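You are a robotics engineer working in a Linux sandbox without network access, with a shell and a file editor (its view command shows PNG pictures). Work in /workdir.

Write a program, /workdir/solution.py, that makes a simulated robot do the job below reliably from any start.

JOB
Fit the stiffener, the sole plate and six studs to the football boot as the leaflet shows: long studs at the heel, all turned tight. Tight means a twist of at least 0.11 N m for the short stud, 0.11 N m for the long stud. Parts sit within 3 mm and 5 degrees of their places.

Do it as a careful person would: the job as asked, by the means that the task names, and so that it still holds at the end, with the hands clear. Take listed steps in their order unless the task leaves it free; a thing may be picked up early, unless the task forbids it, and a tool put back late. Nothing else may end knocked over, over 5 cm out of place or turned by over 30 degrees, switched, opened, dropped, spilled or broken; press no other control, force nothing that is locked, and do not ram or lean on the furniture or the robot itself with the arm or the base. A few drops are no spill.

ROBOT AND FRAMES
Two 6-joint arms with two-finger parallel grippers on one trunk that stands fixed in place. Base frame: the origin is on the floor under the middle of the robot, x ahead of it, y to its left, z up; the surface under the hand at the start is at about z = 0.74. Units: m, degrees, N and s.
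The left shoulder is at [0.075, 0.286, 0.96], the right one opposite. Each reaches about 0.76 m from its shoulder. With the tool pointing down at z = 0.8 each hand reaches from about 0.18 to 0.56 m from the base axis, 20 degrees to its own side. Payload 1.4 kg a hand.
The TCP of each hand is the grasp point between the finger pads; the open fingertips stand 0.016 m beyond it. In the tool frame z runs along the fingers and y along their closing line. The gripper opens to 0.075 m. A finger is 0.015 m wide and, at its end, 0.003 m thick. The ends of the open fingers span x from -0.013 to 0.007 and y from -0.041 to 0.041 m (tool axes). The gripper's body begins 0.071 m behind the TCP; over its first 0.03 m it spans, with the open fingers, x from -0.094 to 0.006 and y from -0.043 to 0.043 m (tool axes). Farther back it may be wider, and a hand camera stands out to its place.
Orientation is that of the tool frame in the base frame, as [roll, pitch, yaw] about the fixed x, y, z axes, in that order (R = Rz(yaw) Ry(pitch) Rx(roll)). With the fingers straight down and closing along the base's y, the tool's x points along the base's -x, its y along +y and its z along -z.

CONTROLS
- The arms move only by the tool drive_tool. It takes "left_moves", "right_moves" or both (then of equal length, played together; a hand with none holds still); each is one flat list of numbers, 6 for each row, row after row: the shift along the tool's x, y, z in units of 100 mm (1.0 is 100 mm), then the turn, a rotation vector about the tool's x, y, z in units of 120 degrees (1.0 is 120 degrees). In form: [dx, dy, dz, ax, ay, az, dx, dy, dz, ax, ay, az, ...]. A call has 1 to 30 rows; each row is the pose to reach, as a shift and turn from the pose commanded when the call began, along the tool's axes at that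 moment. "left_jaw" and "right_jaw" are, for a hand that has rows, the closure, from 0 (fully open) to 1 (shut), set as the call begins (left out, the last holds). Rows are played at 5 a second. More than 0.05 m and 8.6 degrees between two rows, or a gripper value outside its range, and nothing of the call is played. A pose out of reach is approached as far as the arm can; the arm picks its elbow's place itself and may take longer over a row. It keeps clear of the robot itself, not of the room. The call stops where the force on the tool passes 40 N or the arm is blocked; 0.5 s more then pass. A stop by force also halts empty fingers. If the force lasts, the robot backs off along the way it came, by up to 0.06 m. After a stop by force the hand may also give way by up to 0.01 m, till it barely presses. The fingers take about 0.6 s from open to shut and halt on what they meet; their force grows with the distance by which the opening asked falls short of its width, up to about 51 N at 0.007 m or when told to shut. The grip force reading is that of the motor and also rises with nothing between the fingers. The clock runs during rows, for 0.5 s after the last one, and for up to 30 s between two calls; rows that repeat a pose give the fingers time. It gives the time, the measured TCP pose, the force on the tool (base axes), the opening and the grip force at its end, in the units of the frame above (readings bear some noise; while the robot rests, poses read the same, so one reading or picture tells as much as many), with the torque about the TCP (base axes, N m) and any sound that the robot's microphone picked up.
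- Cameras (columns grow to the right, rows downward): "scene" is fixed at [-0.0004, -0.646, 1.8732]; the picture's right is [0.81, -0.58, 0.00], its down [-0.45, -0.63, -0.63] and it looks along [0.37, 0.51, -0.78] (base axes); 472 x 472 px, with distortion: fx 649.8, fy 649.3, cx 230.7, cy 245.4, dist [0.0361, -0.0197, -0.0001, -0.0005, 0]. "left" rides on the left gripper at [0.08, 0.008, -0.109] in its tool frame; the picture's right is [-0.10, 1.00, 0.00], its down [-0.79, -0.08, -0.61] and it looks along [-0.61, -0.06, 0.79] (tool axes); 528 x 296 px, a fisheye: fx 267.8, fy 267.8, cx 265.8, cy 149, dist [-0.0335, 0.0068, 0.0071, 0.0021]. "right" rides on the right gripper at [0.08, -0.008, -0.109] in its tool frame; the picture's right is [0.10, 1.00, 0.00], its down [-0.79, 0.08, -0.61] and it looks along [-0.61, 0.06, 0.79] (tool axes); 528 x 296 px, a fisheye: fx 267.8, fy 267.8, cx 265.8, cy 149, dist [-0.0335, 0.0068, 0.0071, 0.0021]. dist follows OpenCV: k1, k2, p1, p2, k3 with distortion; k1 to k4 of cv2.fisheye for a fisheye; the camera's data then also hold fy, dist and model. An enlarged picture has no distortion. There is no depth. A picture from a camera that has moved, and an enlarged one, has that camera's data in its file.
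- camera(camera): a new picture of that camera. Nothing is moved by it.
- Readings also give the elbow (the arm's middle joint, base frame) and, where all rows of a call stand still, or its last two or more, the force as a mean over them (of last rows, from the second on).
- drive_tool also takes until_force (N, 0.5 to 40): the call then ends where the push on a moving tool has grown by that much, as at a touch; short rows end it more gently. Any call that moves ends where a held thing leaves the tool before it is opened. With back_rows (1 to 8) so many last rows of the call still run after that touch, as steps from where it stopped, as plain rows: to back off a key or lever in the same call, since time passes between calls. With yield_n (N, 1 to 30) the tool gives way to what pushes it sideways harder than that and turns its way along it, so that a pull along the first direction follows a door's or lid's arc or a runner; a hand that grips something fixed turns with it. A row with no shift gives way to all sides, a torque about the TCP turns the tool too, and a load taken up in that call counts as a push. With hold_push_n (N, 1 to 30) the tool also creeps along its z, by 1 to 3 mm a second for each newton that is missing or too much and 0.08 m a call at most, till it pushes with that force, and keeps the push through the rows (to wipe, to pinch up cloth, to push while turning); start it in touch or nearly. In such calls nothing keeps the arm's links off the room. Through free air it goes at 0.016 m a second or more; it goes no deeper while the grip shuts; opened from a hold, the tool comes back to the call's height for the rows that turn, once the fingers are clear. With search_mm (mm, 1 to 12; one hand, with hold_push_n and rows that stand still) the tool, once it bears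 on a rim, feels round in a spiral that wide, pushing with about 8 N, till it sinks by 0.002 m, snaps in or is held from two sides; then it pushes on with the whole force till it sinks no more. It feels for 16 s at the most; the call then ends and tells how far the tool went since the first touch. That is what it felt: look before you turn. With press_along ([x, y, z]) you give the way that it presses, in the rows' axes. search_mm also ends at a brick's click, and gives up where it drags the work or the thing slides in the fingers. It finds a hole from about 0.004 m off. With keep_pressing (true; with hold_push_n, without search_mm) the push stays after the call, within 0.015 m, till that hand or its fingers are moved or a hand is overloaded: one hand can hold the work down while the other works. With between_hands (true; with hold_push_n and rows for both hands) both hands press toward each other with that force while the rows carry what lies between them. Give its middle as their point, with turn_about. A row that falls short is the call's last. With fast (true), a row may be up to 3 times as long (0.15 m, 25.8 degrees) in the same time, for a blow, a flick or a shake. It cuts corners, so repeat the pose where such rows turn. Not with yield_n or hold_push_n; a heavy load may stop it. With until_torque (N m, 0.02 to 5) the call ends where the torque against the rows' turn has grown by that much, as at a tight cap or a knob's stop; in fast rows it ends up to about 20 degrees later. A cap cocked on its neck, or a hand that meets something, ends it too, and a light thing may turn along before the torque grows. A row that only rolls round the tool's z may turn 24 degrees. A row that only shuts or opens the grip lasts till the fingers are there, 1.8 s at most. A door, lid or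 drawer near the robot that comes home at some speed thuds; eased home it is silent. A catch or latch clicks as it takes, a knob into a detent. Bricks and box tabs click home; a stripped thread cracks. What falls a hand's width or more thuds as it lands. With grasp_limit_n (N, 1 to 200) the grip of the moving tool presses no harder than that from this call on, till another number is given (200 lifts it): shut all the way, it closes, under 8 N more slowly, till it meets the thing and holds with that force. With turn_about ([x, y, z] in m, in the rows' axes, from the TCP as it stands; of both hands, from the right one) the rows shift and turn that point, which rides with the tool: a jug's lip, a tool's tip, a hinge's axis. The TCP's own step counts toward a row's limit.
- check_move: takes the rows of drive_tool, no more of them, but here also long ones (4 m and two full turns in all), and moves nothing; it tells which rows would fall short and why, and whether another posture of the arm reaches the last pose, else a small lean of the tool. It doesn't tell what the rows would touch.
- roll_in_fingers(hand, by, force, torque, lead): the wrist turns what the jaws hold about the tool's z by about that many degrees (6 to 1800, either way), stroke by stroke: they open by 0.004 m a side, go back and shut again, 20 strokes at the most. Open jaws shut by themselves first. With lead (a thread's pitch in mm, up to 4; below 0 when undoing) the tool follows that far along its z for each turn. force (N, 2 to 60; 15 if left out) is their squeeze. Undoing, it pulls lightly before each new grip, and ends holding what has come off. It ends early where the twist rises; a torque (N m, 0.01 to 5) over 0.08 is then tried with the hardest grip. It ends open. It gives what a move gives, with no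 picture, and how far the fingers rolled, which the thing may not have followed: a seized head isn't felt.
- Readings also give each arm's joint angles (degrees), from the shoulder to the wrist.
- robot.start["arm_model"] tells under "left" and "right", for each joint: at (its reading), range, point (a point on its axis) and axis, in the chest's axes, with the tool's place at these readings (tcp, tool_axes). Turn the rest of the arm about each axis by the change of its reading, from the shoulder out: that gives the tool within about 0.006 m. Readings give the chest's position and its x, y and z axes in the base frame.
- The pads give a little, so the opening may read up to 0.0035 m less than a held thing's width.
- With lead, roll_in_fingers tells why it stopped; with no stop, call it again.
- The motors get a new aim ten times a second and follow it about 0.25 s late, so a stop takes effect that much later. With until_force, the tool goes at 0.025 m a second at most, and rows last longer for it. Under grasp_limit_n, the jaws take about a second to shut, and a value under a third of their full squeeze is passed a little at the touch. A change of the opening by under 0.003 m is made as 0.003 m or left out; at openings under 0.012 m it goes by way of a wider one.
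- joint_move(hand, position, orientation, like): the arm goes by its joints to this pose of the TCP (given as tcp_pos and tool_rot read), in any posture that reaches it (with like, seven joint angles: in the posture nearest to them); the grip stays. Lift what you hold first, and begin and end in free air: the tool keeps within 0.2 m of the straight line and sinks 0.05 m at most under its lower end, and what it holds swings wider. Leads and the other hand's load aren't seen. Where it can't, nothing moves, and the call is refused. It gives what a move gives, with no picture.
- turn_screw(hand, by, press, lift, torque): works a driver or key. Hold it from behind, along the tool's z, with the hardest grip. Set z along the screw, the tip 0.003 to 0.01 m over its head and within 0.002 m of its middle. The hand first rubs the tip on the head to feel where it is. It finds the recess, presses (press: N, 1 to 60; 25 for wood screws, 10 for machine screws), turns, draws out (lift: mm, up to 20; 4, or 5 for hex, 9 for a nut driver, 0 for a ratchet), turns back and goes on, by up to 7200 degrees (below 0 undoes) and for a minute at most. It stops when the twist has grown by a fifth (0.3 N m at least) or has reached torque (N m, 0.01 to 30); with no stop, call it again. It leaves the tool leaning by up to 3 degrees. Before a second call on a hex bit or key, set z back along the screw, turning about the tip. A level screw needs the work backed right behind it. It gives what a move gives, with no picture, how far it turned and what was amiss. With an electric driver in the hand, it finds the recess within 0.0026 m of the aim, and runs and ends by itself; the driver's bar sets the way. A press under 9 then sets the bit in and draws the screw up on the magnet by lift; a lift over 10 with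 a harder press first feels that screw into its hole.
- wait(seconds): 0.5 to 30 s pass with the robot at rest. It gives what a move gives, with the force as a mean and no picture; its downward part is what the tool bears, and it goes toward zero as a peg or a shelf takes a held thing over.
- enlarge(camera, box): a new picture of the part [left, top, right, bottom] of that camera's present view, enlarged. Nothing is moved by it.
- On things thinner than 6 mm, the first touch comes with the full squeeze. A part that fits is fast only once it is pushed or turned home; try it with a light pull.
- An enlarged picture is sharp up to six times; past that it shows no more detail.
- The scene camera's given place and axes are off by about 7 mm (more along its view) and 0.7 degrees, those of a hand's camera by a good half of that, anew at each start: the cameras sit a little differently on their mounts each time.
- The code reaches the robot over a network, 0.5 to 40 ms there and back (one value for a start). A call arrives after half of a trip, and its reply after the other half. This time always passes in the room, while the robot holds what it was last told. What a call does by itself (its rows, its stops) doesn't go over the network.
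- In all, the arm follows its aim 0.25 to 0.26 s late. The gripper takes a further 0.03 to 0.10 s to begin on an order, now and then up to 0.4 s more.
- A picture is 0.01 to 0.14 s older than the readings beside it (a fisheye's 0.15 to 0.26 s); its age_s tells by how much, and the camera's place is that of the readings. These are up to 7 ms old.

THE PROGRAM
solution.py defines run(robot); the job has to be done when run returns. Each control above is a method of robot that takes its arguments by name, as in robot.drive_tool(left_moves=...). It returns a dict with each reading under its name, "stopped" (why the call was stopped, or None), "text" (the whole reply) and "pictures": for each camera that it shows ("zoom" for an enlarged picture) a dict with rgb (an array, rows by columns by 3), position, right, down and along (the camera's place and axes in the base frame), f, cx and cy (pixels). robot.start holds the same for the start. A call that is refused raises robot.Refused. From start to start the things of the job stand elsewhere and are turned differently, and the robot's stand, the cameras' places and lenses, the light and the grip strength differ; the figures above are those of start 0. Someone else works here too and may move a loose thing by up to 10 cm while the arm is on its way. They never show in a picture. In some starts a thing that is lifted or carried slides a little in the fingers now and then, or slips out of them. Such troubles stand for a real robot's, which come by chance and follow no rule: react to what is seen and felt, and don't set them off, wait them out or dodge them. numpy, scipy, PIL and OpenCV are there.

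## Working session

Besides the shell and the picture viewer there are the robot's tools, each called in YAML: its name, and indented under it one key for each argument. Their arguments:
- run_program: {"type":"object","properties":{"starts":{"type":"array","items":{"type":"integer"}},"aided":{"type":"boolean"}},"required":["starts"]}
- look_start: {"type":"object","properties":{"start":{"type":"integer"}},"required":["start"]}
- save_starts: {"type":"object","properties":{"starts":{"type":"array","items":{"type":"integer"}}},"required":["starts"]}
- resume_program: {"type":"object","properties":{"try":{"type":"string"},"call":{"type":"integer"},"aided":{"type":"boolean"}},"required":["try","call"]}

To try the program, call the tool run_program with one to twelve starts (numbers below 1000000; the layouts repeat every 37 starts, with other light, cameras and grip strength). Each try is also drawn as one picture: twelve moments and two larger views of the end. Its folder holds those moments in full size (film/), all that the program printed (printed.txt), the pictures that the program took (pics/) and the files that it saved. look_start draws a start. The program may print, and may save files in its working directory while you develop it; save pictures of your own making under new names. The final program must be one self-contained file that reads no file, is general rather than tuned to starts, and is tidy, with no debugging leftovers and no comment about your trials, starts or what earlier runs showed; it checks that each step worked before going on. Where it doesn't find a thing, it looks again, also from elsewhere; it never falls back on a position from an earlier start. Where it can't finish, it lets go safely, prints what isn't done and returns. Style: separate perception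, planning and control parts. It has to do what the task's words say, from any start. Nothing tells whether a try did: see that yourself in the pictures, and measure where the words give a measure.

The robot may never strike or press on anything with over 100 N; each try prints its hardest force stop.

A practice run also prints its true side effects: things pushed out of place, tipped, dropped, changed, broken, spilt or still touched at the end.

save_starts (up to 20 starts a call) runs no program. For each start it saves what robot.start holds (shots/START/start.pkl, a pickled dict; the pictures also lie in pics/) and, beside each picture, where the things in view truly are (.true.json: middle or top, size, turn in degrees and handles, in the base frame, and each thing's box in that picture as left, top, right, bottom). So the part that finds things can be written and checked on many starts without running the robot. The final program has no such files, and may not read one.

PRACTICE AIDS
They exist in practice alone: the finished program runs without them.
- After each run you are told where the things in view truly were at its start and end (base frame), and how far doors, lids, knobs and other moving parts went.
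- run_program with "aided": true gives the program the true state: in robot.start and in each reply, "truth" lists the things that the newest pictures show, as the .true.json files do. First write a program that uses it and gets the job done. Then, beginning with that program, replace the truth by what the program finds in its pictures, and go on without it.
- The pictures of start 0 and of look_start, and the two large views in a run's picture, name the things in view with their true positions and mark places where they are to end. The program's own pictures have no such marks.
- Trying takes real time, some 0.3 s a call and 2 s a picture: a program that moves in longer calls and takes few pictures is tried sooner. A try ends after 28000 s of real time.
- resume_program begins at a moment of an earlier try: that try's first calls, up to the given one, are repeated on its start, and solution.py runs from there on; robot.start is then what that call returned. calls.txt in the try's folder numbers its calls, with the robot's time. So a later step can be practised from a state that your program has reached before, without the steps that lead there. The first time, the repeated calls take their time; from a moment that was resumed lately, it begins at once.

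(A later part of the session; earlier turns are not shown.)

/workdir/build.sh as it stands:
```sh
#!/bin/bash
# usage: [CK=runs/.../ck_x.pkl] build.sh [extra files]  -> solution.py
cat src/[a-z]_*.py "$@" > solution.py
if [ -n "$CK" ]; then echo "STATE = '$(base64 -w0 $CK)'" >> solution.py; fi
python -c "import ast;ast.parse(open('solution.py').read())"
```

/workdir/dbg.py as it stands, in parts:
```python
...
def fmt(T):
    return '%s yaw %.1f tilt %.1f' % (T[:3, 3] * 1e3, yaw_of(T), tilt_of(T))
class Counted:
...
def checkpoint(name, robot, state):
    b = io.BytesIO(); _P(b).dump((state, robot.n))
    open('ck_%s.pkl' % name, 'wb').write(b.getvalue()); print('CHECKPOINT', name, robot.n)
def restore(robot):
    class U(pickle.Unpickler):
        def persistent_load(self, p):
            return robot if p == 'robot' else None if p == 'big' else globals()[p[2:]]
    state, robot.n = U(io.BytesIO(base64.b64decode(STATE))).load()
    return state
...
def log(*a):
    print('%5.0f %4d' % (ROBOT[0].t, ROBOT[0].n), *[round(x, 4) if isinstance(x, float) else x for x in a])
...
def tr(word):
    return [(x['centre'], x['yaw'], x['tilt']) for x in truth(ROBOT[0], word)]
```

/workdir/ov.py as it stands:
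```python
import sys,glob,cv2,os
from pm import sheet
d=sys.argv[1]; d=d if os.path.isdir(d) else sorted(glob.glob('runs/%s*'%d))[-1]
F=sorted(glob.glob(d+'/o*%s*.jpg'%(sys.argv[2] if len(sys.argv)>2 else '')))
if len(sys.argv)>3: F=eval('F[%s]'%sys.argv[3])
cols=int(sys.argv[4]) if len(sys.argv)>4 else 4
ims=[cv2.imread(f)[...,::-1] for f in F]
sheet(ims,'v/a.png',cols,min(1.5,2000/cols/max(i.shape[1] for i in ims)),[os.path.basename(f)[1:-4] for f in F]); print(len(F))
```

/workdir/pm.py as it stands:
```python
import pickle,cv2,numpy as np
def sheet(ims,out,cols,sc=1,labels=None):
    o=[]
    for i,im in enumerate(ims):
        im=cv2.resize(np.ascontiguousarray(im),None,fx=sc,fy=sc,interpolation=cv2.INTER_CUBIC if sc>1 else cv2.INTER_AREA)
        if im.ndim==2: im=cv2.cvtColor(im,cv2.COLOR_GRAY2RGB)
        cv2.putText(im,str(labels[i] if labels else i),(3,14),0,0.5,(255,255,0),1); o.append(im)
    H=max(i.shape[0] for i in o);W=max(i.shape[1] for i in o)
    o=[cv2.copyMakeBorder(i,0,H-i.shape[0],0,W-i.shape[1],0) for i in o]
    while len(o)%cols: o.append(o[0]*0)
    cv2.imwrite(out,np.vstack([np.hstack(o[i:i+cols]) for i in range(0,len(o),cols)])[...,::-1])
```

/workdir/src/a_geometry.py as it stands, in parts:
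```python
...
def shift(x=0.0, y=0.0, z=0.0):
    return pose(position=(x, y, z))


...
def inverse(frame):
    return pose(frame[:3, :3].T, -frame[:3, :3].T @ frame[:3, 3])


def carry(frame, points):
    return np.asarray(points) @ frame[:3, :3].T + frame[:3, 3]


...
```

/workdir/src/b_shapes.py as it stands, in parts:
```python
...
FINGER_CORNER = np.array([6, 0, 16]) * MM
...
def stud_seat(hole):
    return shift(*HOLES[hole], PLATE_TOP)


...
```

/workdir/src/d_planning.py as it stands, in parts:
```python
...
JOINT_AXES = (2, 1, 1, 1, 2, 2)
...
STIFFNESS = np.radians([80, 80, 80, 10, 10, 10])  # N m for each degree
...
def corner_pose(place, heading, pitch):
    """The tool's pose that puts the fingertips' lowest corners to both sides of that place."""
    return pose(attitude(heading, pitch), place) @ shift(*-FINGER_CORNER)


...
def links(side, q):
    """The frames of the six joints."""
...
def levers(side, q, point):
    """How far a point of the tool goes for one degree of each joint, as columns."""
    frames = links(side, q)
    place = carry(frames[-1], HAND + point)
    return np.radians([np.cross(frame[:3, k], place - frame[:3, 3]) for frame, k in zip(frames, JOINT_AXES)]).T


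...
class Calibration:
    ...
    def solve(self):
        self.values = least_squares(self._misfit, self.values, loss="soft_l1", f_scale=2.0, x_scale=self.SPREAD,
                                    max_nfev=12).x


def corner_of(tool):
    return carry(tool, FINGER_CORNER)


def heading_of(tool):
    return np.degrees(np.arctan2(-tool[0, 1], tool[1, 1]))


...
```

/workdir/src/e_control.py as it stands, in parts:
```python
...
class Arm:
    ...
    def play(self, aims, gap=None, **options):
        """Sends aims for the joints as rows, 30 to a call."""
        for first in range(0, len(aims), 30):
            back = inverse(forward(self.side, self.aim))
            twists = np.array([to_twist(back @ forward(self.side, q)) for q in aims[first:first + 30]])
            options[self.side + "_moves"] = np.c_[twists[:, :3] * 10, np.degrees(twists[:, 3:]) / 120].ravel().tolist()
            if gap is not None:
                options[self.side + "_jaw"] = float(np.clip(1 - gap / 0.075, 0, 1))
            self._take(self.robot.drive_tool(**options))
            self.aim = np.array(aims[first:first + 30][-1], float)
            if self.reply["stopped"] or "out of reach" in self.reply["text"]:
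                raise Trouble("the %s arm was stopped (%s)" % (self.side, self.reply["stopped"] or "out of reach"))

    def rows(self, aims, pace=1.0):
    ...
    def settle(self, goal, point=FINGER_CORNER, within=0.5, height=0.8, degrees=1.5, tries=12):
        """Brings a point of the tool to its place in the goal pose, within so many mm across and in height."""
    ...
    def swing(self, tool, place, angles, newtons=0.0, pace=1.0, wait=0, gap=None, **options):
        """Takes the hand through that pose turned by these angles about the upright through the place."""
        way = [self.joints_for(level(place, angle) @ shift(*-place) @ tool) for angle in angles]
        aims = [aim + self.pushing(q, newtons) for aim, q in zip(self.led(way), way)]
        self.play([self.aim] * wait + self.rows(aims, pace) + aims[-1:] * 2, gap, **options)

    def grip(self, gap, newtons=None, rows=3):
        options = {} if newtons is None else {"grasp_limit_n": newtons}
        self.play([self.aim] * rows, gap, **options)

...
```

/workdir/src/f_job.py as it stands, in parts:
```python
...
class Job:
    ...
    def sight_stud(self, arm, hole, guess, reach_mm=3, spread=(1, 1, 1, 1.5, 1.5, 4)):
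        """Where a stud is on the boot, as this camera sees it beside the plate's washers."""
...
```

```bash
cd /workdir && grep -v " o0" runs/025_start1/printed.txt | cut -c1-250; python ov.py 025 "" "0:20" 5
```

```text
    0  333       plate 0.88 144 (-0.6 1.1 2.4 | -0.2 0.3 -120.7)
    0  334       plate 0.91 123 (-0.1 -0.2 3.1 | 0.7 -0.3 -120.4)
    0  334 start [ 0.2  -0.12  2.94] yaw -120.6 tilt 0.1 model [-0.89  0.35  2.19] yaw -120.6 tilt 0.7 lag [-0.1   3.07  1.48  3.74 -0.2   0.13] gap 0.0132 [([0.557, -0.088, 0.879], -60.0, 0)] []
  358  336       plate 0.89 174 (-0.7 0.3 2.5 | -0.7 -0.9 -107.9)
  358  337       plate 0.90 121 (-0.2 -0.2 3.2 | -0.2 -1.1 -108.9)
  358  337 turn 20 [-0.02 -0.17  2.93] yaw -108.7 tilt 0.9 model [-0.53 -0.49  1.96] yaw -106.1 tilt 2.1 lag [-0.78  2.63 -0.16  3.66  2.97 -5.71] gap 0.0145 [([0.557, -0.088, 0.879], -57.0, 0)] []
  360  339       plate 0.83 156 (-1.5 0.4 2.3 | -0.4 -0.5 -87.1)
  360  340       plate 0.91 121 (-0.9 -0.7 3.6 | -0.4 -2.3 -83.5)
  360  340 turn 38 [ 0.13 -0.3   2.98] yaw -85.2 tilt 1.2 model [-1.91 -0.31  1.82] yaw -86.1 tilt 2.3 lag [-0.77  2.27  0.46  2.72  1.49 -4.24] gap 0.0153 [([0.557, -0.088, 0.879], -57.0, 0)] []
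  363  342       plate 0.84 160 (-1.7 1.6 2.2 | -0.3 1.3 -112.4)
  363  343       plate 0.90 121 (-0.3 -0.3 3.2 | 0.4 -0.4 -110.2)
  363  343 turn 10 [ 0.02 -0.18  2.97] yaw -111.3 tilt 0.2 model [-1.54  1.38  1.98] yaw -110.1 tilt 0.8 lag [ 0.3   0.11  1.68  2.   -1.79  0.74] gap 0.0153 [([0.557, -0.088, 0.879], -82.0, 0)] []
  366  345       plate 1.00 125 (-0.6 2.6 1.9 | -0.2 1.6 -142.4)
  366  346       plate 0.92 123 (0.4 0.1 2.8 | 0.7 -0.6 -141.4)
  366  346 turn -20 [ 0.08 -0.04  2.81] yaw -141.9 tilt 0.1 model [-1.05  2.47  1.64] yaw -140.2 tilt 0.7 lag [ 0.28  2.09  0.4   3.9  -0.64  0.84] gap 0.0153 [([0.557, -0.088, 0.879], -112.0, 0)] []
  368  348       plate 0.95 105 (0.3 2.3 2.0 | 0.7 1.7 -162.1)
  368  349       plate 0.92 123 (1.2 0.2 2.4 | 0.7 -0.4 -161.5)
  368  349 turn -40 [ 0.02 -0.17  2.85] yaw -161.7 tilt 0.5 model [0.12 2.6  1.75] yaw -160.2 tilt 0.6 lag [0.33 2.26 0.06 3.7  0.03 1.08] gap 0.0153 [([0.557, -0.088, 0.878], -132.0, 0)] []
  370  351       plate 0.98 114 (1.6 2.7 1.6 | -0.4 -1.9 179.6)
  370  352       plate 0.92 122 (2.1 0.5 2.0 | 0.9 -0.4 -178.1)
  370  352 turn -60 [0.3  0.   2.65] yaw -179.0 tilt 0.5 model [1.11 2.65 1.31] yaw 179.9 tilt 0.8 lag [ 0.43  2.47 -0.46  3.28  0.49  1.32] gap 0.0153 [([0.557, -0.088, 0.878], -152.0, 0)] []
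CHECKPOINT turned 352
  372  354       plate 0.99 115 (1.6 2.6 1.7 | -0.3 -2.0 179.7)
  372  355       plate 0.92 122 (2.1 0.5 2.0 | 0.8 -0.8 -178.5)
  372  355 relaxed [0.32 0.   2.65] yaw -179.3 tilt 0.4 model [1.06 2.5  1.1 ] yaw 179.5 tilt 0.7 lag [ 0.04 -0.27  0.13 -0.22 -0.08 -0.02] gap 0.0153 [([0.557, -0.088, 0.878], -153.0, 0)] []
  373  357       plate 0.97 113 (0.5 0.3 2.7 | 0.4 1.9 -179.2)
  373  358       plate 0.91 119 (0.6 0.0 2.7 | 1.0 1.1 -174.2)
  373  358 open [ 0.35 -0.01  2.79] yaw -175.9 tilt 0.9 model [0.83 3.14 1.44] yaw 179.5 tilt 0.8 lag [ 0.1  -0.23  0.1  -0.02 -0.07 -0.02] gap 0.0304 [([0.557, -0.088, 0.878], -153.0, 0)] []
CHECKPOINT open 358
18
```

View /workdir/v/a.png

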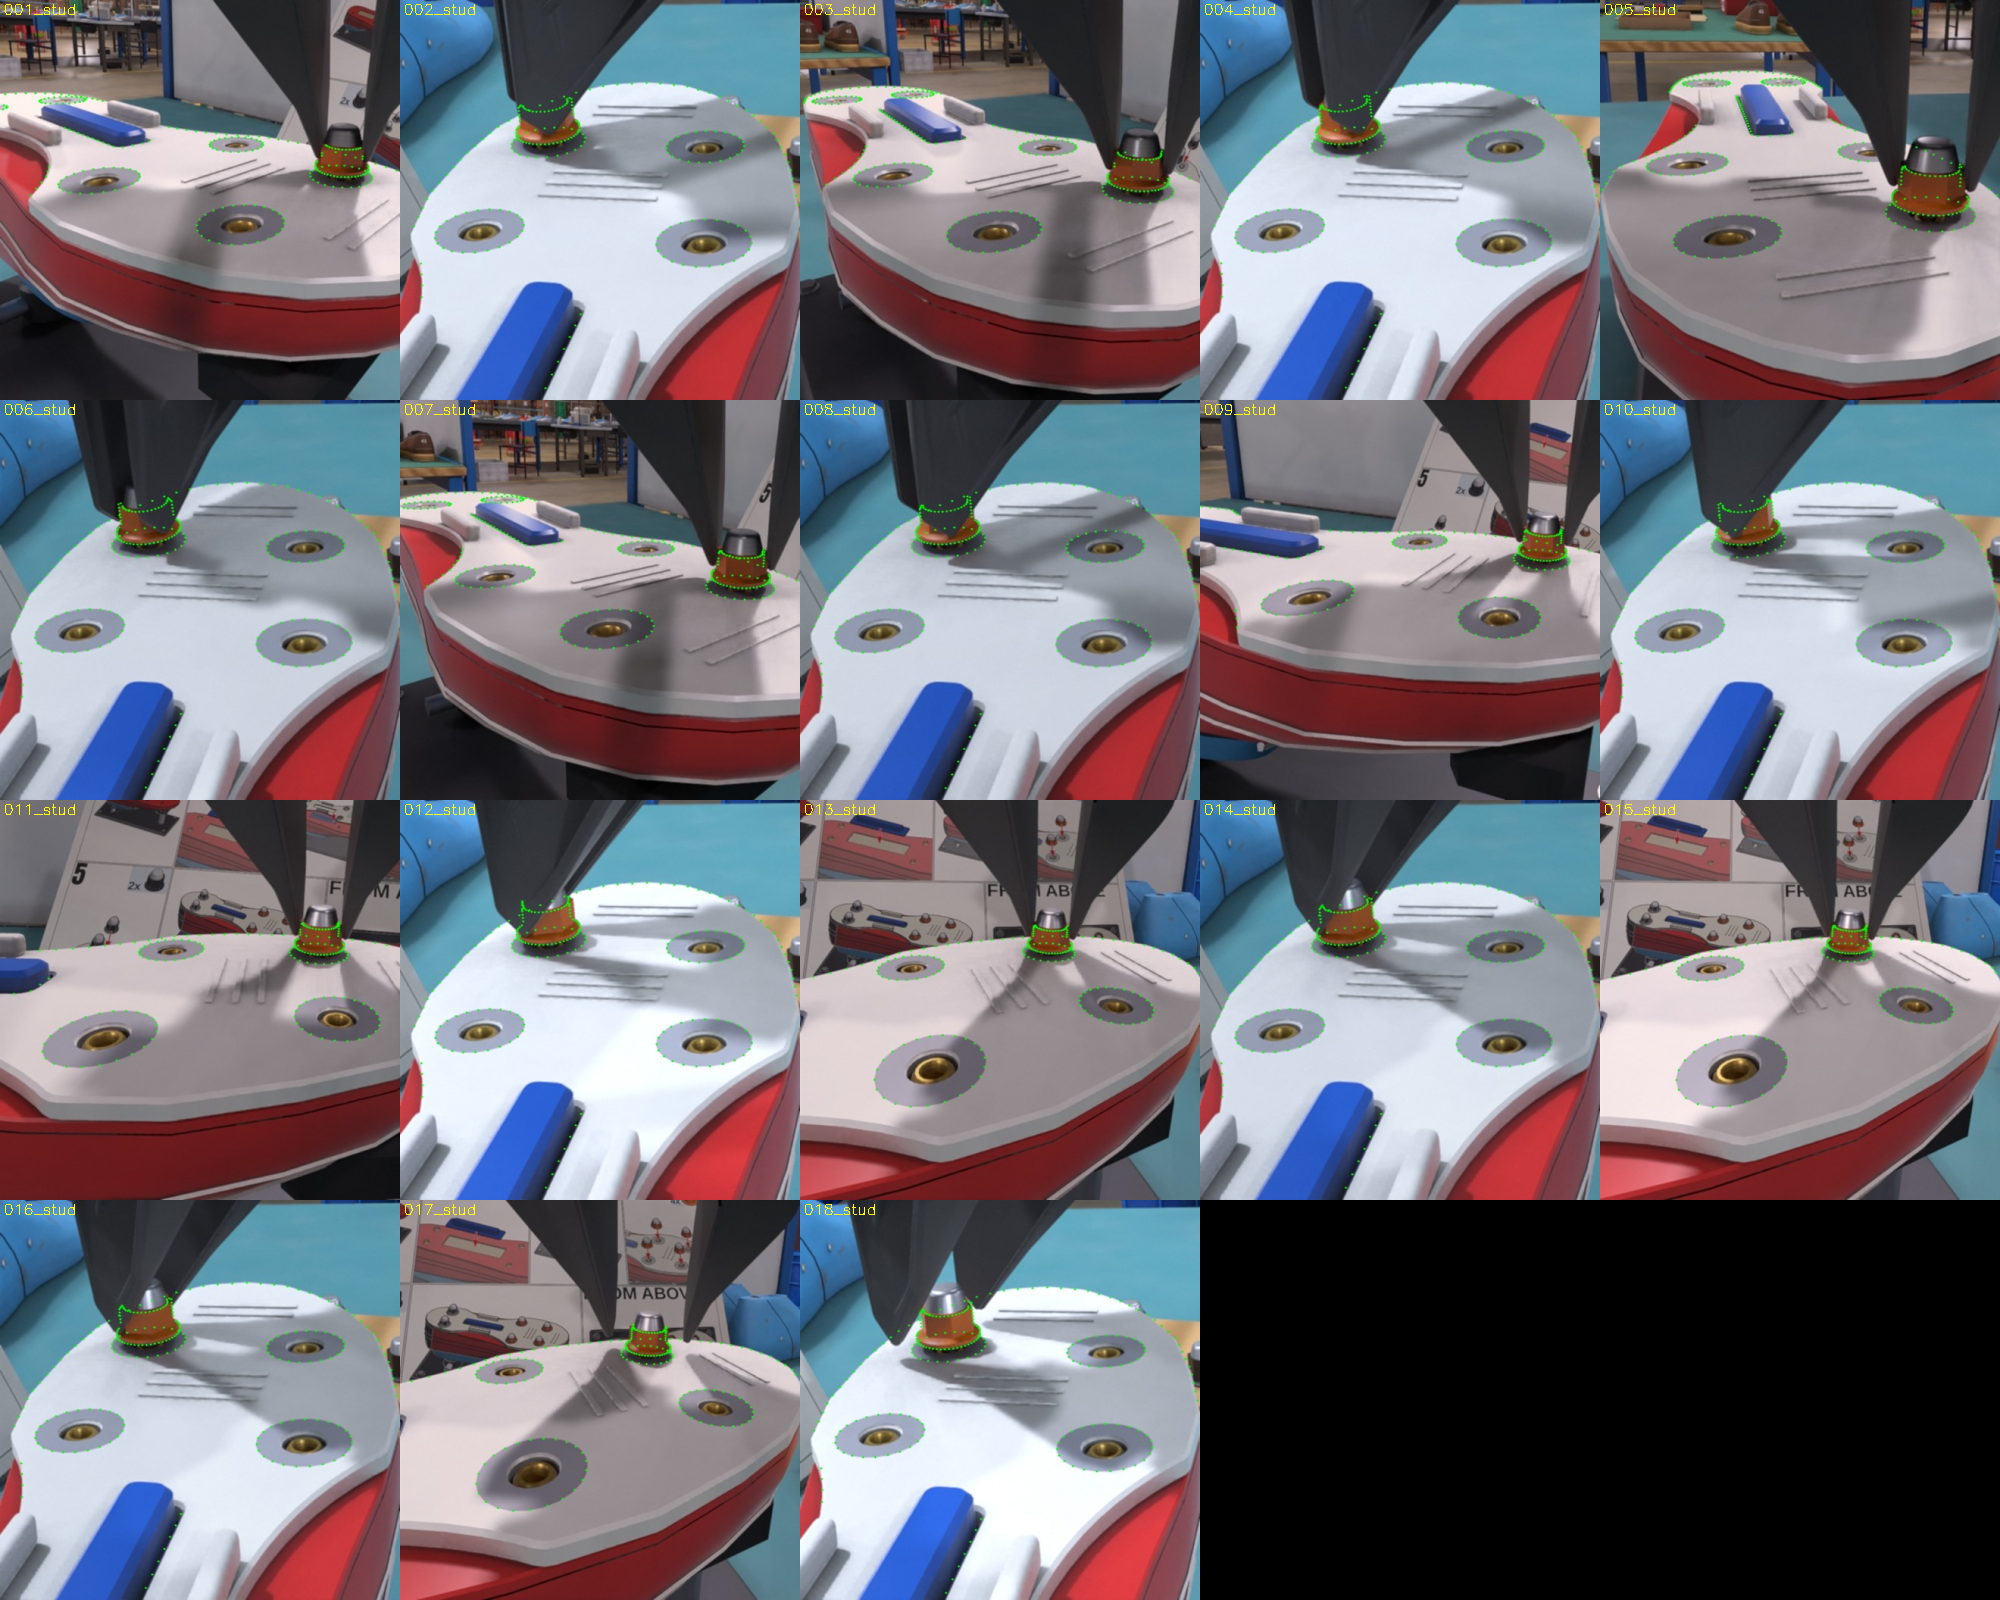

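```bash
cd /workdir && cat > exp9.py <<'EOF'

def twist_of(a):
    frames = links(a.side, a.q)
    J = np.array([np.r_[np.degrees(levers(a.side, a.q, FINGER_CORNER)[:, j]), f[:3, k]] for j, (f, k) in enumerate(zip(frames, JOINT_AXES))])
    return J
def run(robot):
    robot = Counted(robot); job = restore(robot); a, l = job.right, job.left
    hole = 0; seat = stud_seat(hole); z = .0028
    def look(tag):
        s = job.sight_stud(l, hole, seat @ shift(z=z), 1, (.2, .2, 1, .3, .3, 30))
        log(tag, fmt(inverse(seat) @ s.pose)); return (inverse(seat) @ s.pose)[2, 3]
    def state(tag):
        log(tag, 'corner', (corner_of(a.tool) - carry(a.boot @ seat, [0, 0, z])) * 1e3, 'hd %.1f' % heading_of(a.tool), 'lag', a.aim - a.q - a.rest, 'gap', a.gap, a.reply['right_grip_force'], 'M', a.reply['right_moment'], [x for x in tr('short') if x[0][2] > .8], [s for s in a.reply['text'].split('\n') if 'sound' in s or 'hear' in s or 'crack' in s])
    H0, H1 = 70, -30; now = -30; fix = np.zeros(3)
    for k in range(14):
        place = carry(a.boot @ seat, [0, 0, z + .004])
        a.swing(corner_pose(place + fix, 0, 40), place + fix, np.linspace(now, H0, 11)[1:], wait=2, gap=.03)
        state('back')
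        fix = fix + .7 * (place - corner_of(a.tool))
        a.swing(corner_pose(place, 0, 40), place, np.linspace(H0, H1, 11)[1:], wait=6, gap=0, grasp_limit_n=12); now = H1
        state('turned')
        z = look('z')
        if z < .0008 and k < 13: checkpoint('k%d' % k, robot, job)
EOF
CK=runs/025_start1/ck_open.pkl ./build.sh dbg.py exp9.py
```

```text
(no output)
```

resume_program:
  try: "runs/025_start1"
  call: 358
  aided: true

```text
start 1: the program ran to its end; ended at 554 s after 42 calls; force stops 0; side effects: boot stud1 is still touched; picture: runs/026_start1/film.png
truly, at the start (base frame, m): stiffener middle [0.495, 0.224, 0.746], turned -111.0 degrees; sole plate middle [0.362, 0.278, 0.746], turned -75.0 degrees; short stud middle [0.51, -0.268, 0.763], turned -97.0 degrees; short stud middle [0.499, -0.367, 0.763], turned -97.0 degrees; short stud middle [0.56, -0.274, 0.763], turned -97.0 degrees; short stud middle [0.554, -0.323, 0.763], turned -97.0 degrees; long stud middle [0.505, -0.317, 0.765], turned -97.0 degrees; long stud middle [0.548, -0.373, 0.765], turned -97.0 degrees
truly, at the end (base frame, m): stiffener middle [0.53, 0.032, 0.869], turned -90.0 degrees; sole plate middle [0.53, 0.001, 0.871], turned -90.0 degrees; short stud middle [0.51, -0.268, 0.763], turned -97.0 degrees; short stud middle [0.557, -0.088, 0.875], turned -100.0 degrees; short stud middle [0.56, -0.274, 0.763], turned -97.0 degrees; short stud middle [0.554, -0.323, 0.763], turned -97.0 degrees; long stud middle [0.504, -0.317, 0.765], turned -97.0 degrees; long stud middle [0.548, -0.373, 0.765], turned -97.0 degrees; leaflet middle [0.81, -0.075, 0.873], turned -101.0 degrees; stud block middle [0.529, -0.32, 0.749], turned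 -97.0 degrees
0.26 -0.13  3.93] hd -29.9 lag [ 0.35  0.95 -0.44  0.69 -1.09  0.65] gap 0.0134 12.3 M [0.02, 0.05, 0.1] [([0.557, -0.088, 0.876], -60.0, 0)] []
  502  388   o010 l stud [556.97 -85.85 868.56] yaw -91.2 tilt 0.6 0.74 35
  502  388       plate 0.95 124 (-0.2 0.5 1.0 | -0.0 -0.1 -1.5)
  502  388 z [-0.16  0.5   1.01] yaw -1.5 tilt 0.1
  508  389 back corner [-0.79  0.32  4.15] hd 70.0 lag [-0.33  1.46 -0.81  0.78  0.69 -0.71] gap 0.0304 0.1 M [-0.05, -0.04, -0.06] [([0.557, -0.088, 0.876], -60.0, 0)] []
  515  390 turned corner [ 0.89 -0.46  3.52] hd -29.6 lag [ 0.51  1.31 -1.19  1.49 -1.51  1.04] gap 0.0151 12.7 M [0.01, 0.08, 0.12] [([0.557, -0.088, 0.876], -160.0, 0)] []
  515  391   o011 l stud [556.93 -85.84 868.34] yaw -73.0 tilt 0.6 0.78 36
  515  391       plate 0.95 124 (-0.2 0.5 0.8 | -0.1 -0.1 16.7)
  515  391 z [-0.18  0.47  0.81] yaw 16.7 tilt 0.1
  521  392 back corner [0.44 0.36 3.77] hd 69.9 lag [-0.46  1.41 -0.72  0.86  1.11 -0.75] gap 0.03 0.1 M [-0.03, -0.03, -0.1] [([0.557, -0.088, 0.876], -161.0, 0)] []
  528  393 turned corner [ 1.65 -0.68  3.83] hd -30.0 lag [ 0.4   0.77 -0.22  0.8  -0.89  0.73] gap 0.0151 15.2 M [-0.03, 0.04, 0.07] [([0.557, -0.088, 0.876], 100.0, 0)] []
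  528  394   o012 l stud [556.91 -85.86 868.14] yaw -92.2 tilt 0.6 0.74 35
  528  394       plate 0.95 126 (-0.1 0.5 0.6 | -0.0 -0.1 -2.6)
  528  394 z [-0.14  0.47  0.58] yaw -2.6 tilt 0.1
CHECKPOINT k11 394
  534  395 back corner [-0.63 -0.02  3.81] hd 70.0 lag [-0.47  1.67 -1.23  1.13  1.11 -0.68] gap 0.03 0.1 M [-0.02, -0.04, -0.07] [([0.557, -0.088, 0.876], 100.0, 0)] []
  541  396 turned corner [ 0.99 -0.46  3.8 ] hd -29.9 lag [ 0.4   1.18 -0.97  1.29 -1.07  0.75] gap 0.0134 12.2 M [0.01, 0.06, 0.12] [([0.557, -0.088, 0.876], 0.0, 0)] []
  541  397   o013 l stud [556.89 -85.82 867.99] yaw -88.8 tilt 0.6 0.77 36
  541  397       plate 0.95 125 (-0.1 0.5 0.5 | -0.0 -0.1 0.9)
  541  397 z [-0.15  0.46  0.47] yaw 0.9 tilt 0.1
CHECKPOINT k12 397
  547  398 back corner [ 0.08 -0.74  4.35] hd 69.8 lag [-0.34  1.6  -1.04  0.97  0.93 -0.79] gap 0.0304 0.0 M [0.0, -0.07, -0.1] [([0.557, -0.088, 0.876], 0.0, 0)] []
  554  399 turned corner [ 0.84 -0.61  4.42] hd -29.7 lag [ 0.44  1.11 -0.66  0.99 -1.2   0.94] gap 0.0151 12.1 M [0.07, 0.06, 0.09] [([0.557, -0.088, 0.875], -100.0, 0)] []
  554  400   o014 l stud [556.88 -85.84 867.85] yaw -72.1 tilt 0.5 0.98 46
  554  400       plate 0.95 124 (-0.2 0.5 0.4 | -0.0 -0.1 17.6)
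  554  400 z [-0.18  0.45  0.35] yaw 17.6 tilt 0.1
```

```bash
cd /workdir && grep -v " o0" runs/026_start1/printed.txt | grep -v plate | cut -c1-250
```

```text
  379  359 back corner [-0.92  1.1   7.05] hd 69.9 lag [-0.47  1.81 -1.42  1.32  1.17 -0.71] gap 0.0304 0.2 M [-0.05, -0.08, -0.09] [([0.557, -0.088, 0.878], -153.0, 0)] []
  386  360 turned corner [ 1.79 -0.96  6.49] hd -30.1 lag [ 0.4   1.23 -0.57  0.98 -0.8   0.64] gap 0.0137 9.5 M [0.03, 0.03, 0.11] [([0.557, -0.088, 0.878], 117.0, 0)] []
  386  361 z [-0.06  0.28  2.74] yaw -3.8 tilt 0.1
  392  362 back corner [ 0.89 -0.27  4.53] hd 69.8 lag [-0.33  1.26 -0.49  0.7   0.99 -0.72] gap 0.0296 0.1 M [-0.04, -0.08, -0.05] [([0.557, -0.088, 0.878], 117.0, 0)] []
  399  363 turned corner [ 1.46 -0.59  4.41] hd -29.9 lag [ 0.44  1.29 -1.08  1.46 -1.1   0.84] gap 0.0147 13.0 M [0.0, 0.07, 0.11] [([0.557, -0.088, 0.878], 15.0, 0)] []
  399  364 z [-0.36  0.76  2.61] yaw 17.4 tilt 0.0
  404  365 back corner [-0.68  0.26  3.09] hd 69.7 lag [-0.44  1.75 -1.64  1.62  1.2  -0.88] gap 0.0296 0.0 M [-0.05, -0.07, -0.06] [([0.557, -0.088, 0.878], 14.0, 0)] []
  412  366 turned corner [ 1.05 -0.64  3.41] hd -29.8 lag [ 0.36  0.97 -0.68  1.11 -0.9   0.95] gap 0.0153 14.5 M [-0.04, -0.02, 0.12] [([0.557, -0.088, 0.878], -84.0, 0)] []
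  412  367 z [-0.19  0.59  2.38] yaw -0.5 tilt 0.1
  417  368 back corner [ 0.14 -0.46  4.96] hd 69.9 lag [-0.31  1.61 -1.13  1.12  0.9  -0.62] gap 0.0302 0.1 M [-0.04, -0.05, -0.05] [([0.557, -0.088, 0.878], -84.0, 0)] []
  425  369 turned corner [ 0.27 -0.36  4.91] hd -29.6 lag [ 0.41  1.14 -0.56  0.79 -1.3   1.04] gap 0.0134 10.5 M [0.01, 0.01, 0.07] [([0.557, -0.088, 0.878], -180.0, 0)] []
  425  370 z [-0.18  0.57  2.19] yaw -1.4 tilt 0.1
  430  371 back corner [-0.52  0.22  4.31] hd 70.0 lag [-0.42  1.67 -1.17  1.03  1.1  -0.58] gap 0.0304 0.1 M [-0.02, -0.04, -0.08] [([0.557, -0.088, 0.878], 180.0, 0)] []
  438  372 turned corner [ 2.03 -1.07  4.88] hd -29.9 lag [ 0.49  1.23 -0.89  1.38 -1.07  0.86] gap 0.0147 12.3 M [0.03, 0.07, 0.06] [([0.557, -0.088, 0.877], 76.0, 0)] []
  438  373 z [-0.18  0.46  2.1 ] yaw 16.3 tilt 0.1
  443  374 back corner [ 0.68 -0.35  4.25] hd 69.8 lag [-0.36  1.76 -1.38  1.38  1.12 -0.7 ] gap 0.0296 0.0 M [-0.04, -0.06, -0.07] [([0.557, -0.088, 0.877], 76.0, 0)] []
  450  375 turned corner [ 1.1  -0.49  4.08] hd -30.0 lag [ 0.33  1.11 -0.85  1.2  -0.8   0.65] gap 0.0153 14.7 M [0.06, 0.09, 0.09] [([0.557, -0.088, 0.877], -23.0, 0)] []
  450  376 z [-0.15  0.48  1.87] yaw 0.2 tilt 0.1
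  456  377 back corner [1.03 0.06 4.83] hd 69.8 lag [-0.34  1.68 -1.11  1.33  1.08 -0.77] gap 0.0302 0.1 M [-0.06, -0.07, -0.06] [([0.557, -0.088, 0.877], -23.0, 0)] []
  463  378 turned corner [ 0.83 -0.49  3.99] hd -29.8 lag [ 0.43  1.06 -0.65  0.98 -1.19  0.84] gap 0.0134 12.2 M [0.03, 0.07, 0.07] [([0.557, -0.088, 0.877], -120.0, 0)] []
  463  379 z [-0.15  0.49  1.63] yaw -1.0 tilt 0.1
  469  380 back corner [ 0.26 -0.06  3.8 ] hd 69.8 lag [-0.33  1.35 -0.54  0.8   1.07 -0.75] gap 0.0304 0.0 M [-0.03, -0.06, -0.1] [([0.557, -0.088, 0.877], -120.0, 0)] []
  476  381 turned corner [ 0.85 -0.25  3.31] hd -29.9 lag [ 0.38  1.06 -0.83  1.19 -1.08  0.75] gap 0.0151 12.3 M [0.05, 0.04, 0.1] [([0.557, -0.088, 0.877], 139.0, 0)] []
  476  382 z [-0.18  0.51  1.4 ] yaw 16.6 tilt 0.1
  482  383 back corner [-0.41  0.86  2.79] hd 69.9 lag [-0.42  1.29 -0.66  0.93  1.06 -0.74] gap 0.03 0.0 M [-0.02, -0.07, -0.07] [([0.557, -0.088, 0.877], 139.0, 0)] []
  489  384 turned corner [ 1.06 -0.38  2.72] hd -30.0 lag [ 0.41  0.96 -0.76  1.16 -1.1   0.64] gap 0.0151 13.0 M [0.03, 0.03, 0.1] [([0.557, -0.088, 0.876], 40.0, 0)] []
  489  385 z [-0.16  0.49  1.19] yaw -2.3 tilt 0.1
  495  386 back corner [-0.72 -0.22  4.59] hd 69.8 lag [-0.3   1.51 -0.91  0.99  0.8  -0.91] gap 0.03 0.0 M [0.0, -0.07, -0.09] [([0.557, -0.088, 0.876], 40.0, 0)] []
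  502  387 turned corner [ 0.26 -0.13  3.93] hd -29.9 lag [ 0.35  0.95 -0.44  0.69 -1.09  0.65] gap 0.0134 12.3 M [0.02, 0.05, 0.1] [([0.557, -0.088, 0.876], -60.0, 0)] []
  502  388 z [-0.16  0.5   1.01] yaw -1.5 tilt 0.1
  508  389 back corner [-0.79  0.32  4.15] hd 70.0 lag [-0.33  1.46 -0.81  0.78  0.69 -0.71] gap 0.0304 0.1 M [-0.05, -0.04, -0.06] [([0.557, -0.088, 0.876], -60.0, 0)] []
  515  390 turned corner [ 0.89 -0.46  3.52] hd -29.6 lag [ 0.51  1.31 -1.19  1.49 -1.51  1.04] gap 0.0151 12.7 M [0.01, 0.08, 0.12] [([0.557, -0.088, 0.876], -160.0, 0)] []
  515  391 z [-0.18  0.47  0.81] yaw 16.7 tilt 0.1
  521  392 back corner [0.44 0.36 3.77] hd 69.9 lag [-0.46  1.41 -0.72  0.86  1.11 -0.75] gap 0.03 0.1 M [-0.03, -0.03, -0.1] [([0.557, -0.088, 0.876], -161.0, 0)] []
  528  393 turned corner [ 1.65 -0.68  3.83] hd -30.0 lag [ 0.4   0.77 -0.22  0.8  -0.89  0.73] gap 0.0151 15.2 M [-0.03, 0.04, 0.07] [([0.557, -0.088, 0.876], 100.0, 0)] []
  528  394 z [-0.14  0.47  0.58] yaw -2.6 tilt 0.1
CHECKPOINT k11 394
  534  395 back corner [-0.63 -0.02  3.81] hd 70.0 lag [-0.47  1.67 -1.23  1.13  1.11 -0.68] gap 0.03 0.1 M [-0.02, -0.04, -0.07] [([0.557, -0.088, 0.876], 100.0, 0)] []
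  541  396 turned corner [ 0.99 -0.46  3.8 ] hd -29.9 lag [ 0.4   1.18 -0.97  1.29 -1.07  0.75] gap 0.0134 12.2 M [0.01, 0.06, 0.12] [([0.557, -0.088, 0.876], 0.0, 0)] []
  541  397 z [-0.15  0.46  0.47] yaw 0.9 tilt 0.1
CHECKPOINT k12 397
  547  398 back corner [ 0.08 -0.74  4.35] hd 69.8 lag [-0.34  1.6  -1.04  0.97  0.93 -0.79] gap 0.0304 0.0 M [0.0, -0.07, -0.1] [([0.557, -0.088, 0.876], 0.0, 0)] []
  554  399 turned corner [ 0.84 -0.61  4.42] hd -29.7 lag [ 0.44  1.11 -0.66  0.99 -1.2   0.94] gap 0.0151 12.1 M [0.07, 0.06, 0.09] [([0.557, -0.088, 0.875], -100.0, 0)] []
  554  400 z [-0.18  0.45  0.35] yaw 17.6 tilt 0.1
```

```bash
cd /workdir && cat > exp9.py <<'EOF'

def run(robot):
    robot = Counted(robot); job = restore(robot); a, l = job.right, job.left
    hole = 0; seat = stud_seat(hole); z = .0003
    def look(tag):
        s = job.sight_stud(l, hole, seat @ shift(z=z), 1, (.2, .2, 1, .3, .3, 30))
        log(tag, fmt(inverse(seat) @ s.pose)); return (inverse(seat) @ s.pose)[2, 3]
    def state(tag):
        frames = links(a.side, a.q)
        J = np.array([np.r_[np.degrees(levers(a.side, a.q, FINGER_CORNER)[:, j]), f[:3, k]] for j, (f, k) in enumerate(zip(frames, JOINT_AXES))])
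        drive = np.sign(a.q - last[0]); last[0] = a.q.copy()
        w = np.linalg.solve(J, STIFFNESS * (a.aim - a.q - a.rest - drive * a.friction))
        log(tag, 'corner', (corner_of(a.tool) - carry(a.boot @ seat, [0, 0, z])) * 1e3, 'hd %.1f' % heading_of(a.tool), 'lag', a.aim - a.q - a.rest, 'gap', a.gap, a.reply['right_grip_force'], 'W', w, [x[1] for x in tr('short') if x[0][2] > .8], [s for s in a.reply['text'].split('\n') if 'sound' in s or 'hear' in s or 'crack' in s])
    last = [a.q.copy()]
    now = -30; fix = np.array([0, 0, -.001])
    for k, F in enumerate((12, 12, 12, 12, 12, 18, 25, 35, 200, 200)):
        H0 = 70 if k < 2 else 60
        place = carry(a.boot @ seat, [0, 0, z + .004])
        a.swing(corner_pose(place + fix, 0, 40), place + fix, np.linspace(now, H0, 14)[1:], wait=2, gap=.03)
        state('back')
        fix = fix + .7 * (place - corner_of(a.tool)); now = H0
        for to in ((20, -30) if k < 2 else (50, 40, 30, 20, 10, 0, -10)):
            a.swing(corner_pose(place, 0, 40), place, np.linspace(now, to, 8 if k < 2 else 4)[1:], wait=6 * (now == H0), gap=0, grasp_limit_n=F); now = to
            state('F%d' % F)
        look('z')
EOF
CK=runs/026_start1/ck_k12.pkl ./build.sh dbg.py exp9.py
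```

```text
(no output)
```

resume_program:
  try: "runs/026_start1"
  call: 397
  aided: true

```text
start 1: the program crashed; ended at 598 s after 23 calls; force stops 0; side effects: none; picture: runs/027_start1/film.png
truly, at the start (base frame, m): stiffener middle [0.495, 0.224, 0.746], turned -111.0 degrees; sole plate middle [0.362, 0.278, 0.746], turned -75.0 degrees; short stud middle [0.51, -0.268, 0.763], turned -97.0 degrees; short stud middle [0.499, -0.367, 0.763], turned -97.0 degrees; short stud middle [0.56, -0.274, 0.763], turned -97.0 degrees; short stud middle [0.554, -0.323, 0.763], turned -97.0 degrees; long stud middle [0.505, -0.317, 0.765], turned -97.0 degrees; long stud middle [0.548, -0.373, 0.765], turned -97.0 degrees
truly, at the end (base frame, m): stiffener middle [0.53, 0.032, 0.869], turned -90.0 degrees; sole plate middle [0.53, 0.001, 0.871], turned -90.0 degrees; short stud middle [0.51, -0.268, 0.763], turned -97.0 degrees; short stud middle [0.557, -0.088, 0.875], turned 82.0 degrees; short stud middle [0.56, -0.274, 0.763], turned -97.0 degrees; short stud middle [0.554, -0.323, 0.763], turned -97.0 degrees; long stud middle [0.504, -0.317, 0.765], turned -97.0 degrees; long stud middle [0.548, -0.373, 0.765], turned -97.0 degrees; leaflet middle [0.81, -0.075, 0.873], turned -101.0 degrees; stud block middle [0.529, -0.32, 0.749], turned -97.0 degrees
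1] [104.0] []
  580  412 F12 corner [0.45 0.09 4.78] hd 0.5 lag [ 0.3   1.24 -0.98  1.26 -1.05  1.03] gap 0.0139 7.5 W [ 2.45  2.04  0.65 -0.44  0.72 -0.37] [94.0] []
  582  413 F12 corner [ 0.88 -0.03  4.51] hd -9.2 lag [ 0.36  1.31 -1.18  1.59 -1.2   1.34] gap 0.0143 9.9 W [ 4.66  4.02  1.57 -0.81  1.46 -0.81] [89.0] []
  582  414   o003 l stud [556.8  -85.57 867.77] yaw -81.7 tilt 0.5 0.96 43
  582  414       plate 0.95 126 (-0.4 0.4 0.3 | 0.0 0.0 8.0)
  582  414 z [-0.35  0.37  0.28] yaw 8.0 tilt 0.0
  586  415 back corner [-0.18  1.32  3.52] hd 59.8 lag [-0.45  1.27 -0.62  0.9   1.03 -0.92] gap 0.0302 0.0 W [-0.16 -0.96 -0.8   0.29 -0.11  0.09] [89.0] []
  590  416 F12 corner [0.69 0.94 3.4 ] hd 50.8 lag [ 0.32 -1.1   0.46 -0.31 -1.37  1.1 ] gap 0.0141 10.4 W [ 2.98  1.54  1.49 -0.6   0.91  0.03] [88.0] []
  592  417 F12 corner [1.75 1.72 3.23] hd 41.2 lag [ 0.27 -1.24  0.6  -0.12 -1.42  1.5 ] gap 0.0147 14.8 W [ 0.83  0.93  1.31 -0.36  0.45 -0.19] [87.0] []
  593  418 F12 corner [2.83 1.82 3.19] hd 31.4 lag [ 0.19 -1.26  1.06 -0.36 -1.15  1.81] gap 0.0151 16.7 W [-3.32 -0.89 -0.26  0.25 -0.67 -0.27] [84.0] []
  595  419 F12 corner [6.74 2.14 5.17] hd 19.9 lag [ 0.31 -0.34  0.15  1.77 -0.75  0.45] gap 0.0105 8.6 W [ 9.9   5.02  2.45 -1.39  3.02 -0.28] [82.0] []
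Traceback (most recent call last):
  File "solution.py", line 1586, in run
    a.swing(corner_pose(place, 0, 40), place, np.linspace(now, to, 8 if k < 2 else 4)[1:], wait=6 * (now == H0), gap=0, grasp_limit_n=F); now = to
    ~~~~~~~^^^^^^^^^^^^^^^^^^^^^^^^^^^^^^^^^^^^^^^^^^^^^^^^^^^^^^^^^^^^^^^^^^^^^^^^^^^^^^^^^^^^^^^^^^^^^^^^^^^^^^^^^^^^^^^^^^^^^^^^^^^^^
  File "solution.py", line 1168, in swing
    self.play([self.aim] * wait + self.rows(aims, pace) + aims[-1:] * 2, gap, **options)
    ~~~~~~~~~^^^^^^^^^^^^^^^^^^^^^^^^^^^^^^^^^^^^^^^^^^^^^^^^^^^^^^^^^^^^^^^^^^^^^^^^^^^
  File "solution.py", line 1541, in _logged
    _play(self, aims, gap, **options)
    ~~~~~^^^^^^^^^^^^^^^^^^^^^^^^^^^^
  File "solution.py", line 1035, in play
    raise Trouble("the %s arm was stopped (%s)" % (self.side, self.reply["stopped"] or "out of reach"))
<run_path>.Trouble: the right arm was stopped (stopped in row 5 (right hand): the held thing left the tool; the commanded pose is now the measured one)
```

```bash
cd /workdir; grep -v " o0" runs/027_start1/printed.txt | grep -v plate | cut -c11-250 | sed 's/  */ /g'
```

```text
 back corner [-0.03 0.38 5.79] hd 69.7 lag [-0.31 1.74 -1.44 1.53 0.95 -0.92] gap 0.0304 0.2 W [48.49 10.4 9.09 -4.45 12.35 4.91] [0.0] []
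 F12 corner [1.79 1.15 6.51] hd 20.2 lag [ 0.16 -0.2 0.76 -0.4 -0.66 0.75] gap 0.0145 9.3 W [ 4.8 2.18 -0.92 -0.49 1.11 -0.13] [-51.0] []
 F12 corner [ 2.33 -0.76 6.09] hd -30.1 lag [ 0.38 1.14 -0.54 1.12 -0.68 0.65] gap 0.0145 9.2 W [-2.54 -1.23 -1.08 0.2 -0.7 0.33] [-101.0] []
 z [-0.18 0.41 0.42] yaw 19.0 tilt 0.0
 back corner [0.54 0.15 4.16] hd 69.6 lag [-0.3 1.5 -1.07 1.35 0.99 -1.04] gap 0.0304 0.0 W [42.31 8.95 7.45 -3.83 10.77 4.32] [-101.0] []
 F12 corner [ 0.4 -0.1 4.29] hd 20.6 lag [ 0.31 -0.23 0.52 -0.52 -1.05 1.05] gap 0.0151 15.2 W [ 6.27 3.51 -0.19 -0.8 1.53 -0.29] [-150.0] []
 F12 corner [ 0.53 -0.36 3.26] hd -29.5 lag [ 0.36 1.19 -1.09 1.4 -1.09 1.15] gap 0.0151 14.6 W [ 4.52 4.4 1.88 -0.85 1.41 -1.03] [161.0] []
 z [-0.14 0.45 0.25] yaw -3.2 tilt 0.0
 back corner [-0.19 0.25 4.76] hd 59.8 lag [-0.35 1.52 -0.94 1.1 1.04 -0.78] gap 0.03 0.1 W [34.94 8.71 4.78 -3.21 8.84 2.8 ] [161.0] []
 F12 corner [-0.35 -0.29 5.19] hd 50.4 lag [ 0.32 -1.17 1.29 -1.65 -1.06 0.9 ] gap 0.0143 9.7 W [-6.07 -1.27 -2.11 0.58 -1.7 -0.49] [148.0] []
 F12 corner [-0.03 -0.01 5.03] hd 40.1 lag [ 0.32 -1.14 1.15 -1.38 -1.03 0.5 ] gap 0.0141 8.4 W [-4.09 -0.99 -1.43 0.34 -1.17 -0.2 ] [136.0] []
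 F12 corner [ 0.05 -0.03 4.99] hd 30.0 lag [ 0.18 -0.88 1.13 -1.37 -0.55 0.61] gap 0.0139 8.5 W [-2.21 -0.99 -1.71 0.34 -0.76 -0. ] [126.0] []
 F12 corner [ 0.25 -0.14 4.78] hd 20.2 lag [ 0.31 0.17 -0.09 0.21 -0.95 0.65] gap 0.0139 7.9 W [13.77 6.86 1.63 -1.7 3.6 -0.38] [115.0] []
 F12 corner [0.33 0.07 4.72] hd 10.1 lag [ 0.31 1.32 -1.18 1.43 -0.97 0.57] gap 0.0139 8.7 W [ 4.54 2.83 1.24 -0.69 1.29 -0.31] [104.0] []
 F12 corner [0.45 0.09 4.78] hd 0.5 lag [ 0.3 1.24 -0.98 1.26 -1.05 1.03] gap 0.0139 7.5 W [ 2.45 2.04 0.65 -0.44 0.72 -0.37] [94.0] []
 F12 corner [ 0.88 -0.03 4.51] hd -9.2 lag [ 0.36 1.31 -1.18 1.59 -1.2 1.34] gap 0.0143 9.9 W [ 4.66 4.02 1.57 -0.81 1.46 -0.81] [89.0] []
 z [-0.35 0.37 0.28] yaw 8.0 tilt 0.0
 back corner [-0.18 1.32 3.52] hd 59.8 lag [-0.45 1.27 -0.62 0.9 1.03 -0.92] gap 0.0302 0.0 W [-0.16 -0.96 -0.8 0.29 -0.11 0.09] [89.0] []
 F12 corner [0.69 0.94 3.4 ] hd 50.8 lag [ 0.32 -1.1 0.46 -0.31 -1.37 1.1 ] gap 0.0141 10.4 W [ 2.98 1.54 1.49 -0.6 0.91 0.03] [88.0] []
 F12 corner [1.75 1.72 3.23] hd 41.2 lag [ 0.27 -1.24 0.6 -0.12 -1.42 1.5 ] gap 0.0147 14.8 W [ 0.83 0.93 1.31 -0.36 0.45 -0.19] [87.0] []
 F12 corner [2.83 1.82 3.19] hd 31.4 lag [ 0.19 -1.26 1.06 -0.36 -1.15 1.81] gap 0.0151 16.7 W [-3.32 -0.89 -0.26 0.25 -0.67 -0.27] [84.0] []
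 F12 corner [6.74 2.14 5.17] hd 19.9 lag [ 0.31 -0.34 0.15 1.77 -0.75 0.45] gap 0.0105 8.6 W [ 9.9 5.02 2.45 -1.39 3.02 -0.28] [82.0] []
(most recent call last):
rozen runpy>", line 203, in _run_module_as_main
rozen runpy>", line 88, in _run_code
pt/tools/robot_link.py", line 75, in <module>
runpy.run_path("solution.py")["run"](Robot())
lution.py", line 1586, in run
g(corner_pose(place, 0, 40), place, np.linspace(now, to, 8 if k < 2 else 4)[1:], wait=6 * (now == H0), gap=0, grasp_limit_n=F); now = to
~^^^^^^^^^^^^^^^^^^^^^^^^^^^^^^^^^^^^^^^^^^^^^^^^^^^^^^^^^^^^^^^^^^^^^^^^^^^^^^^^^^^^^^^^^^^^^^^^^^^^^^^^^^^^^^^^^^^^^^^^^^^^^
lution.py", line 1168, in swing
lay([self.aim] * wait + self.rows(aims, pace) + aims[-1:] * 2, gap, **options)
~~~^^^^^^^^^^^^^^^^^^^^^^^^^^^^^^^^^^^^^^^^^^^^^^^^^^^^^^^^^^^^^^^^^^^^^^^^^^^
lution.py", line 1541, in _logged
self, aims, gap, **options)
^^^^^^^^^^^^^^^^^^^^^^^^^^^
lution.py", line 1035, in play
Trouble("the %s arm was stopped (%s)" % (self.side, self.reply["stopped"] or "out of reach"))
.Trouble: the right arm was stopped (stopped in row 5 (right hand): the held thing left the tool; the commanded pose is now the measured one)
```

```bash
cd /workdir && python - <<'EOF'
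def sub(f,a,b,n=1):
    s=open(f).read(); assert a in s,(f,a); open(f,'w').write(s.replace(a,b) if n==0 else s.replace(a,b,n))
sub('src/e_control.py','''            self.aim = np.array(aims[first:first + 30][-1], float)
            if self.reply["stopped"] or "out of reach" in self.reply["text"]:
''','''            self.aim = np.array(aims[first:first + 30][-1], float)
            if self.reply["stopped"] or "out of reach" in self.reply["text"]:
                self.aim = self.q.copy()
''')
EOF
cat > exp9.py <<'EOF'

def run(robot):
    robot = Counted(robot); job = restore(robot); a, l = job.right, job.left
    hole = 0; seat = stud_seat(hole); z = .0003
    def state(tag):
        log(tag, 'c', (corner_of(a.tool) - carry(a.boot @ seat, [0, 0, z])) * 1e3, 'hd %.1f' % heading_of(a.tool), 'lag', a.aim - a.q - a.rest, 'gap', a.gap, a.reply['right_grip_force'], 'M', a.reply['right_moment'], [x[1:] for x in tr('short') if x[0][2] > .8], [s for s in a.reply['text'].split('\n') if 'sound' in s or 'hear' in s or 'crack' in s])
    now = -30; fix = np.array([0, 0, -.001])
    for k, (H0, F) in enumerate(((70, 12), (70, 12), (71, 200))):
        place = carry(a.boot @ seat, [0, 0, z + (.004 if k < 2 else .003)])
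        a.swing(corner_pose(place + fix, 0, 40), place + fix, np.linspace(now, H0, 14)[1:], wait=2, gap=.03)
        state('back')
        fix = fix + .7 * (place - corner_of(a.tool)); now = H0
        if k == 2: a.settle(corner_pose(place, H0, 40), within=.6, degrees=3); state('settled')
        for to in ((-30,) if k < 2 else (50, 30, *range(26, -36, -4))):
            try:
                a.swing(corner_pose(place, 0, 40), place, np.linspace(now, to, 2 + int(abs(now - to) / 7.5))[1:], wait=6 * (now == H0), gap=0, grasp_limit_n=F); now = to
            except Trouble as e:
                log(e); break
            state('F%d' % F)
    a.grip(.03); state('open')
EOF
CK=runs/026_start1/ck_k12.pkl ./build.sh dbg.py exp9.py
```

```text
(no output)
```

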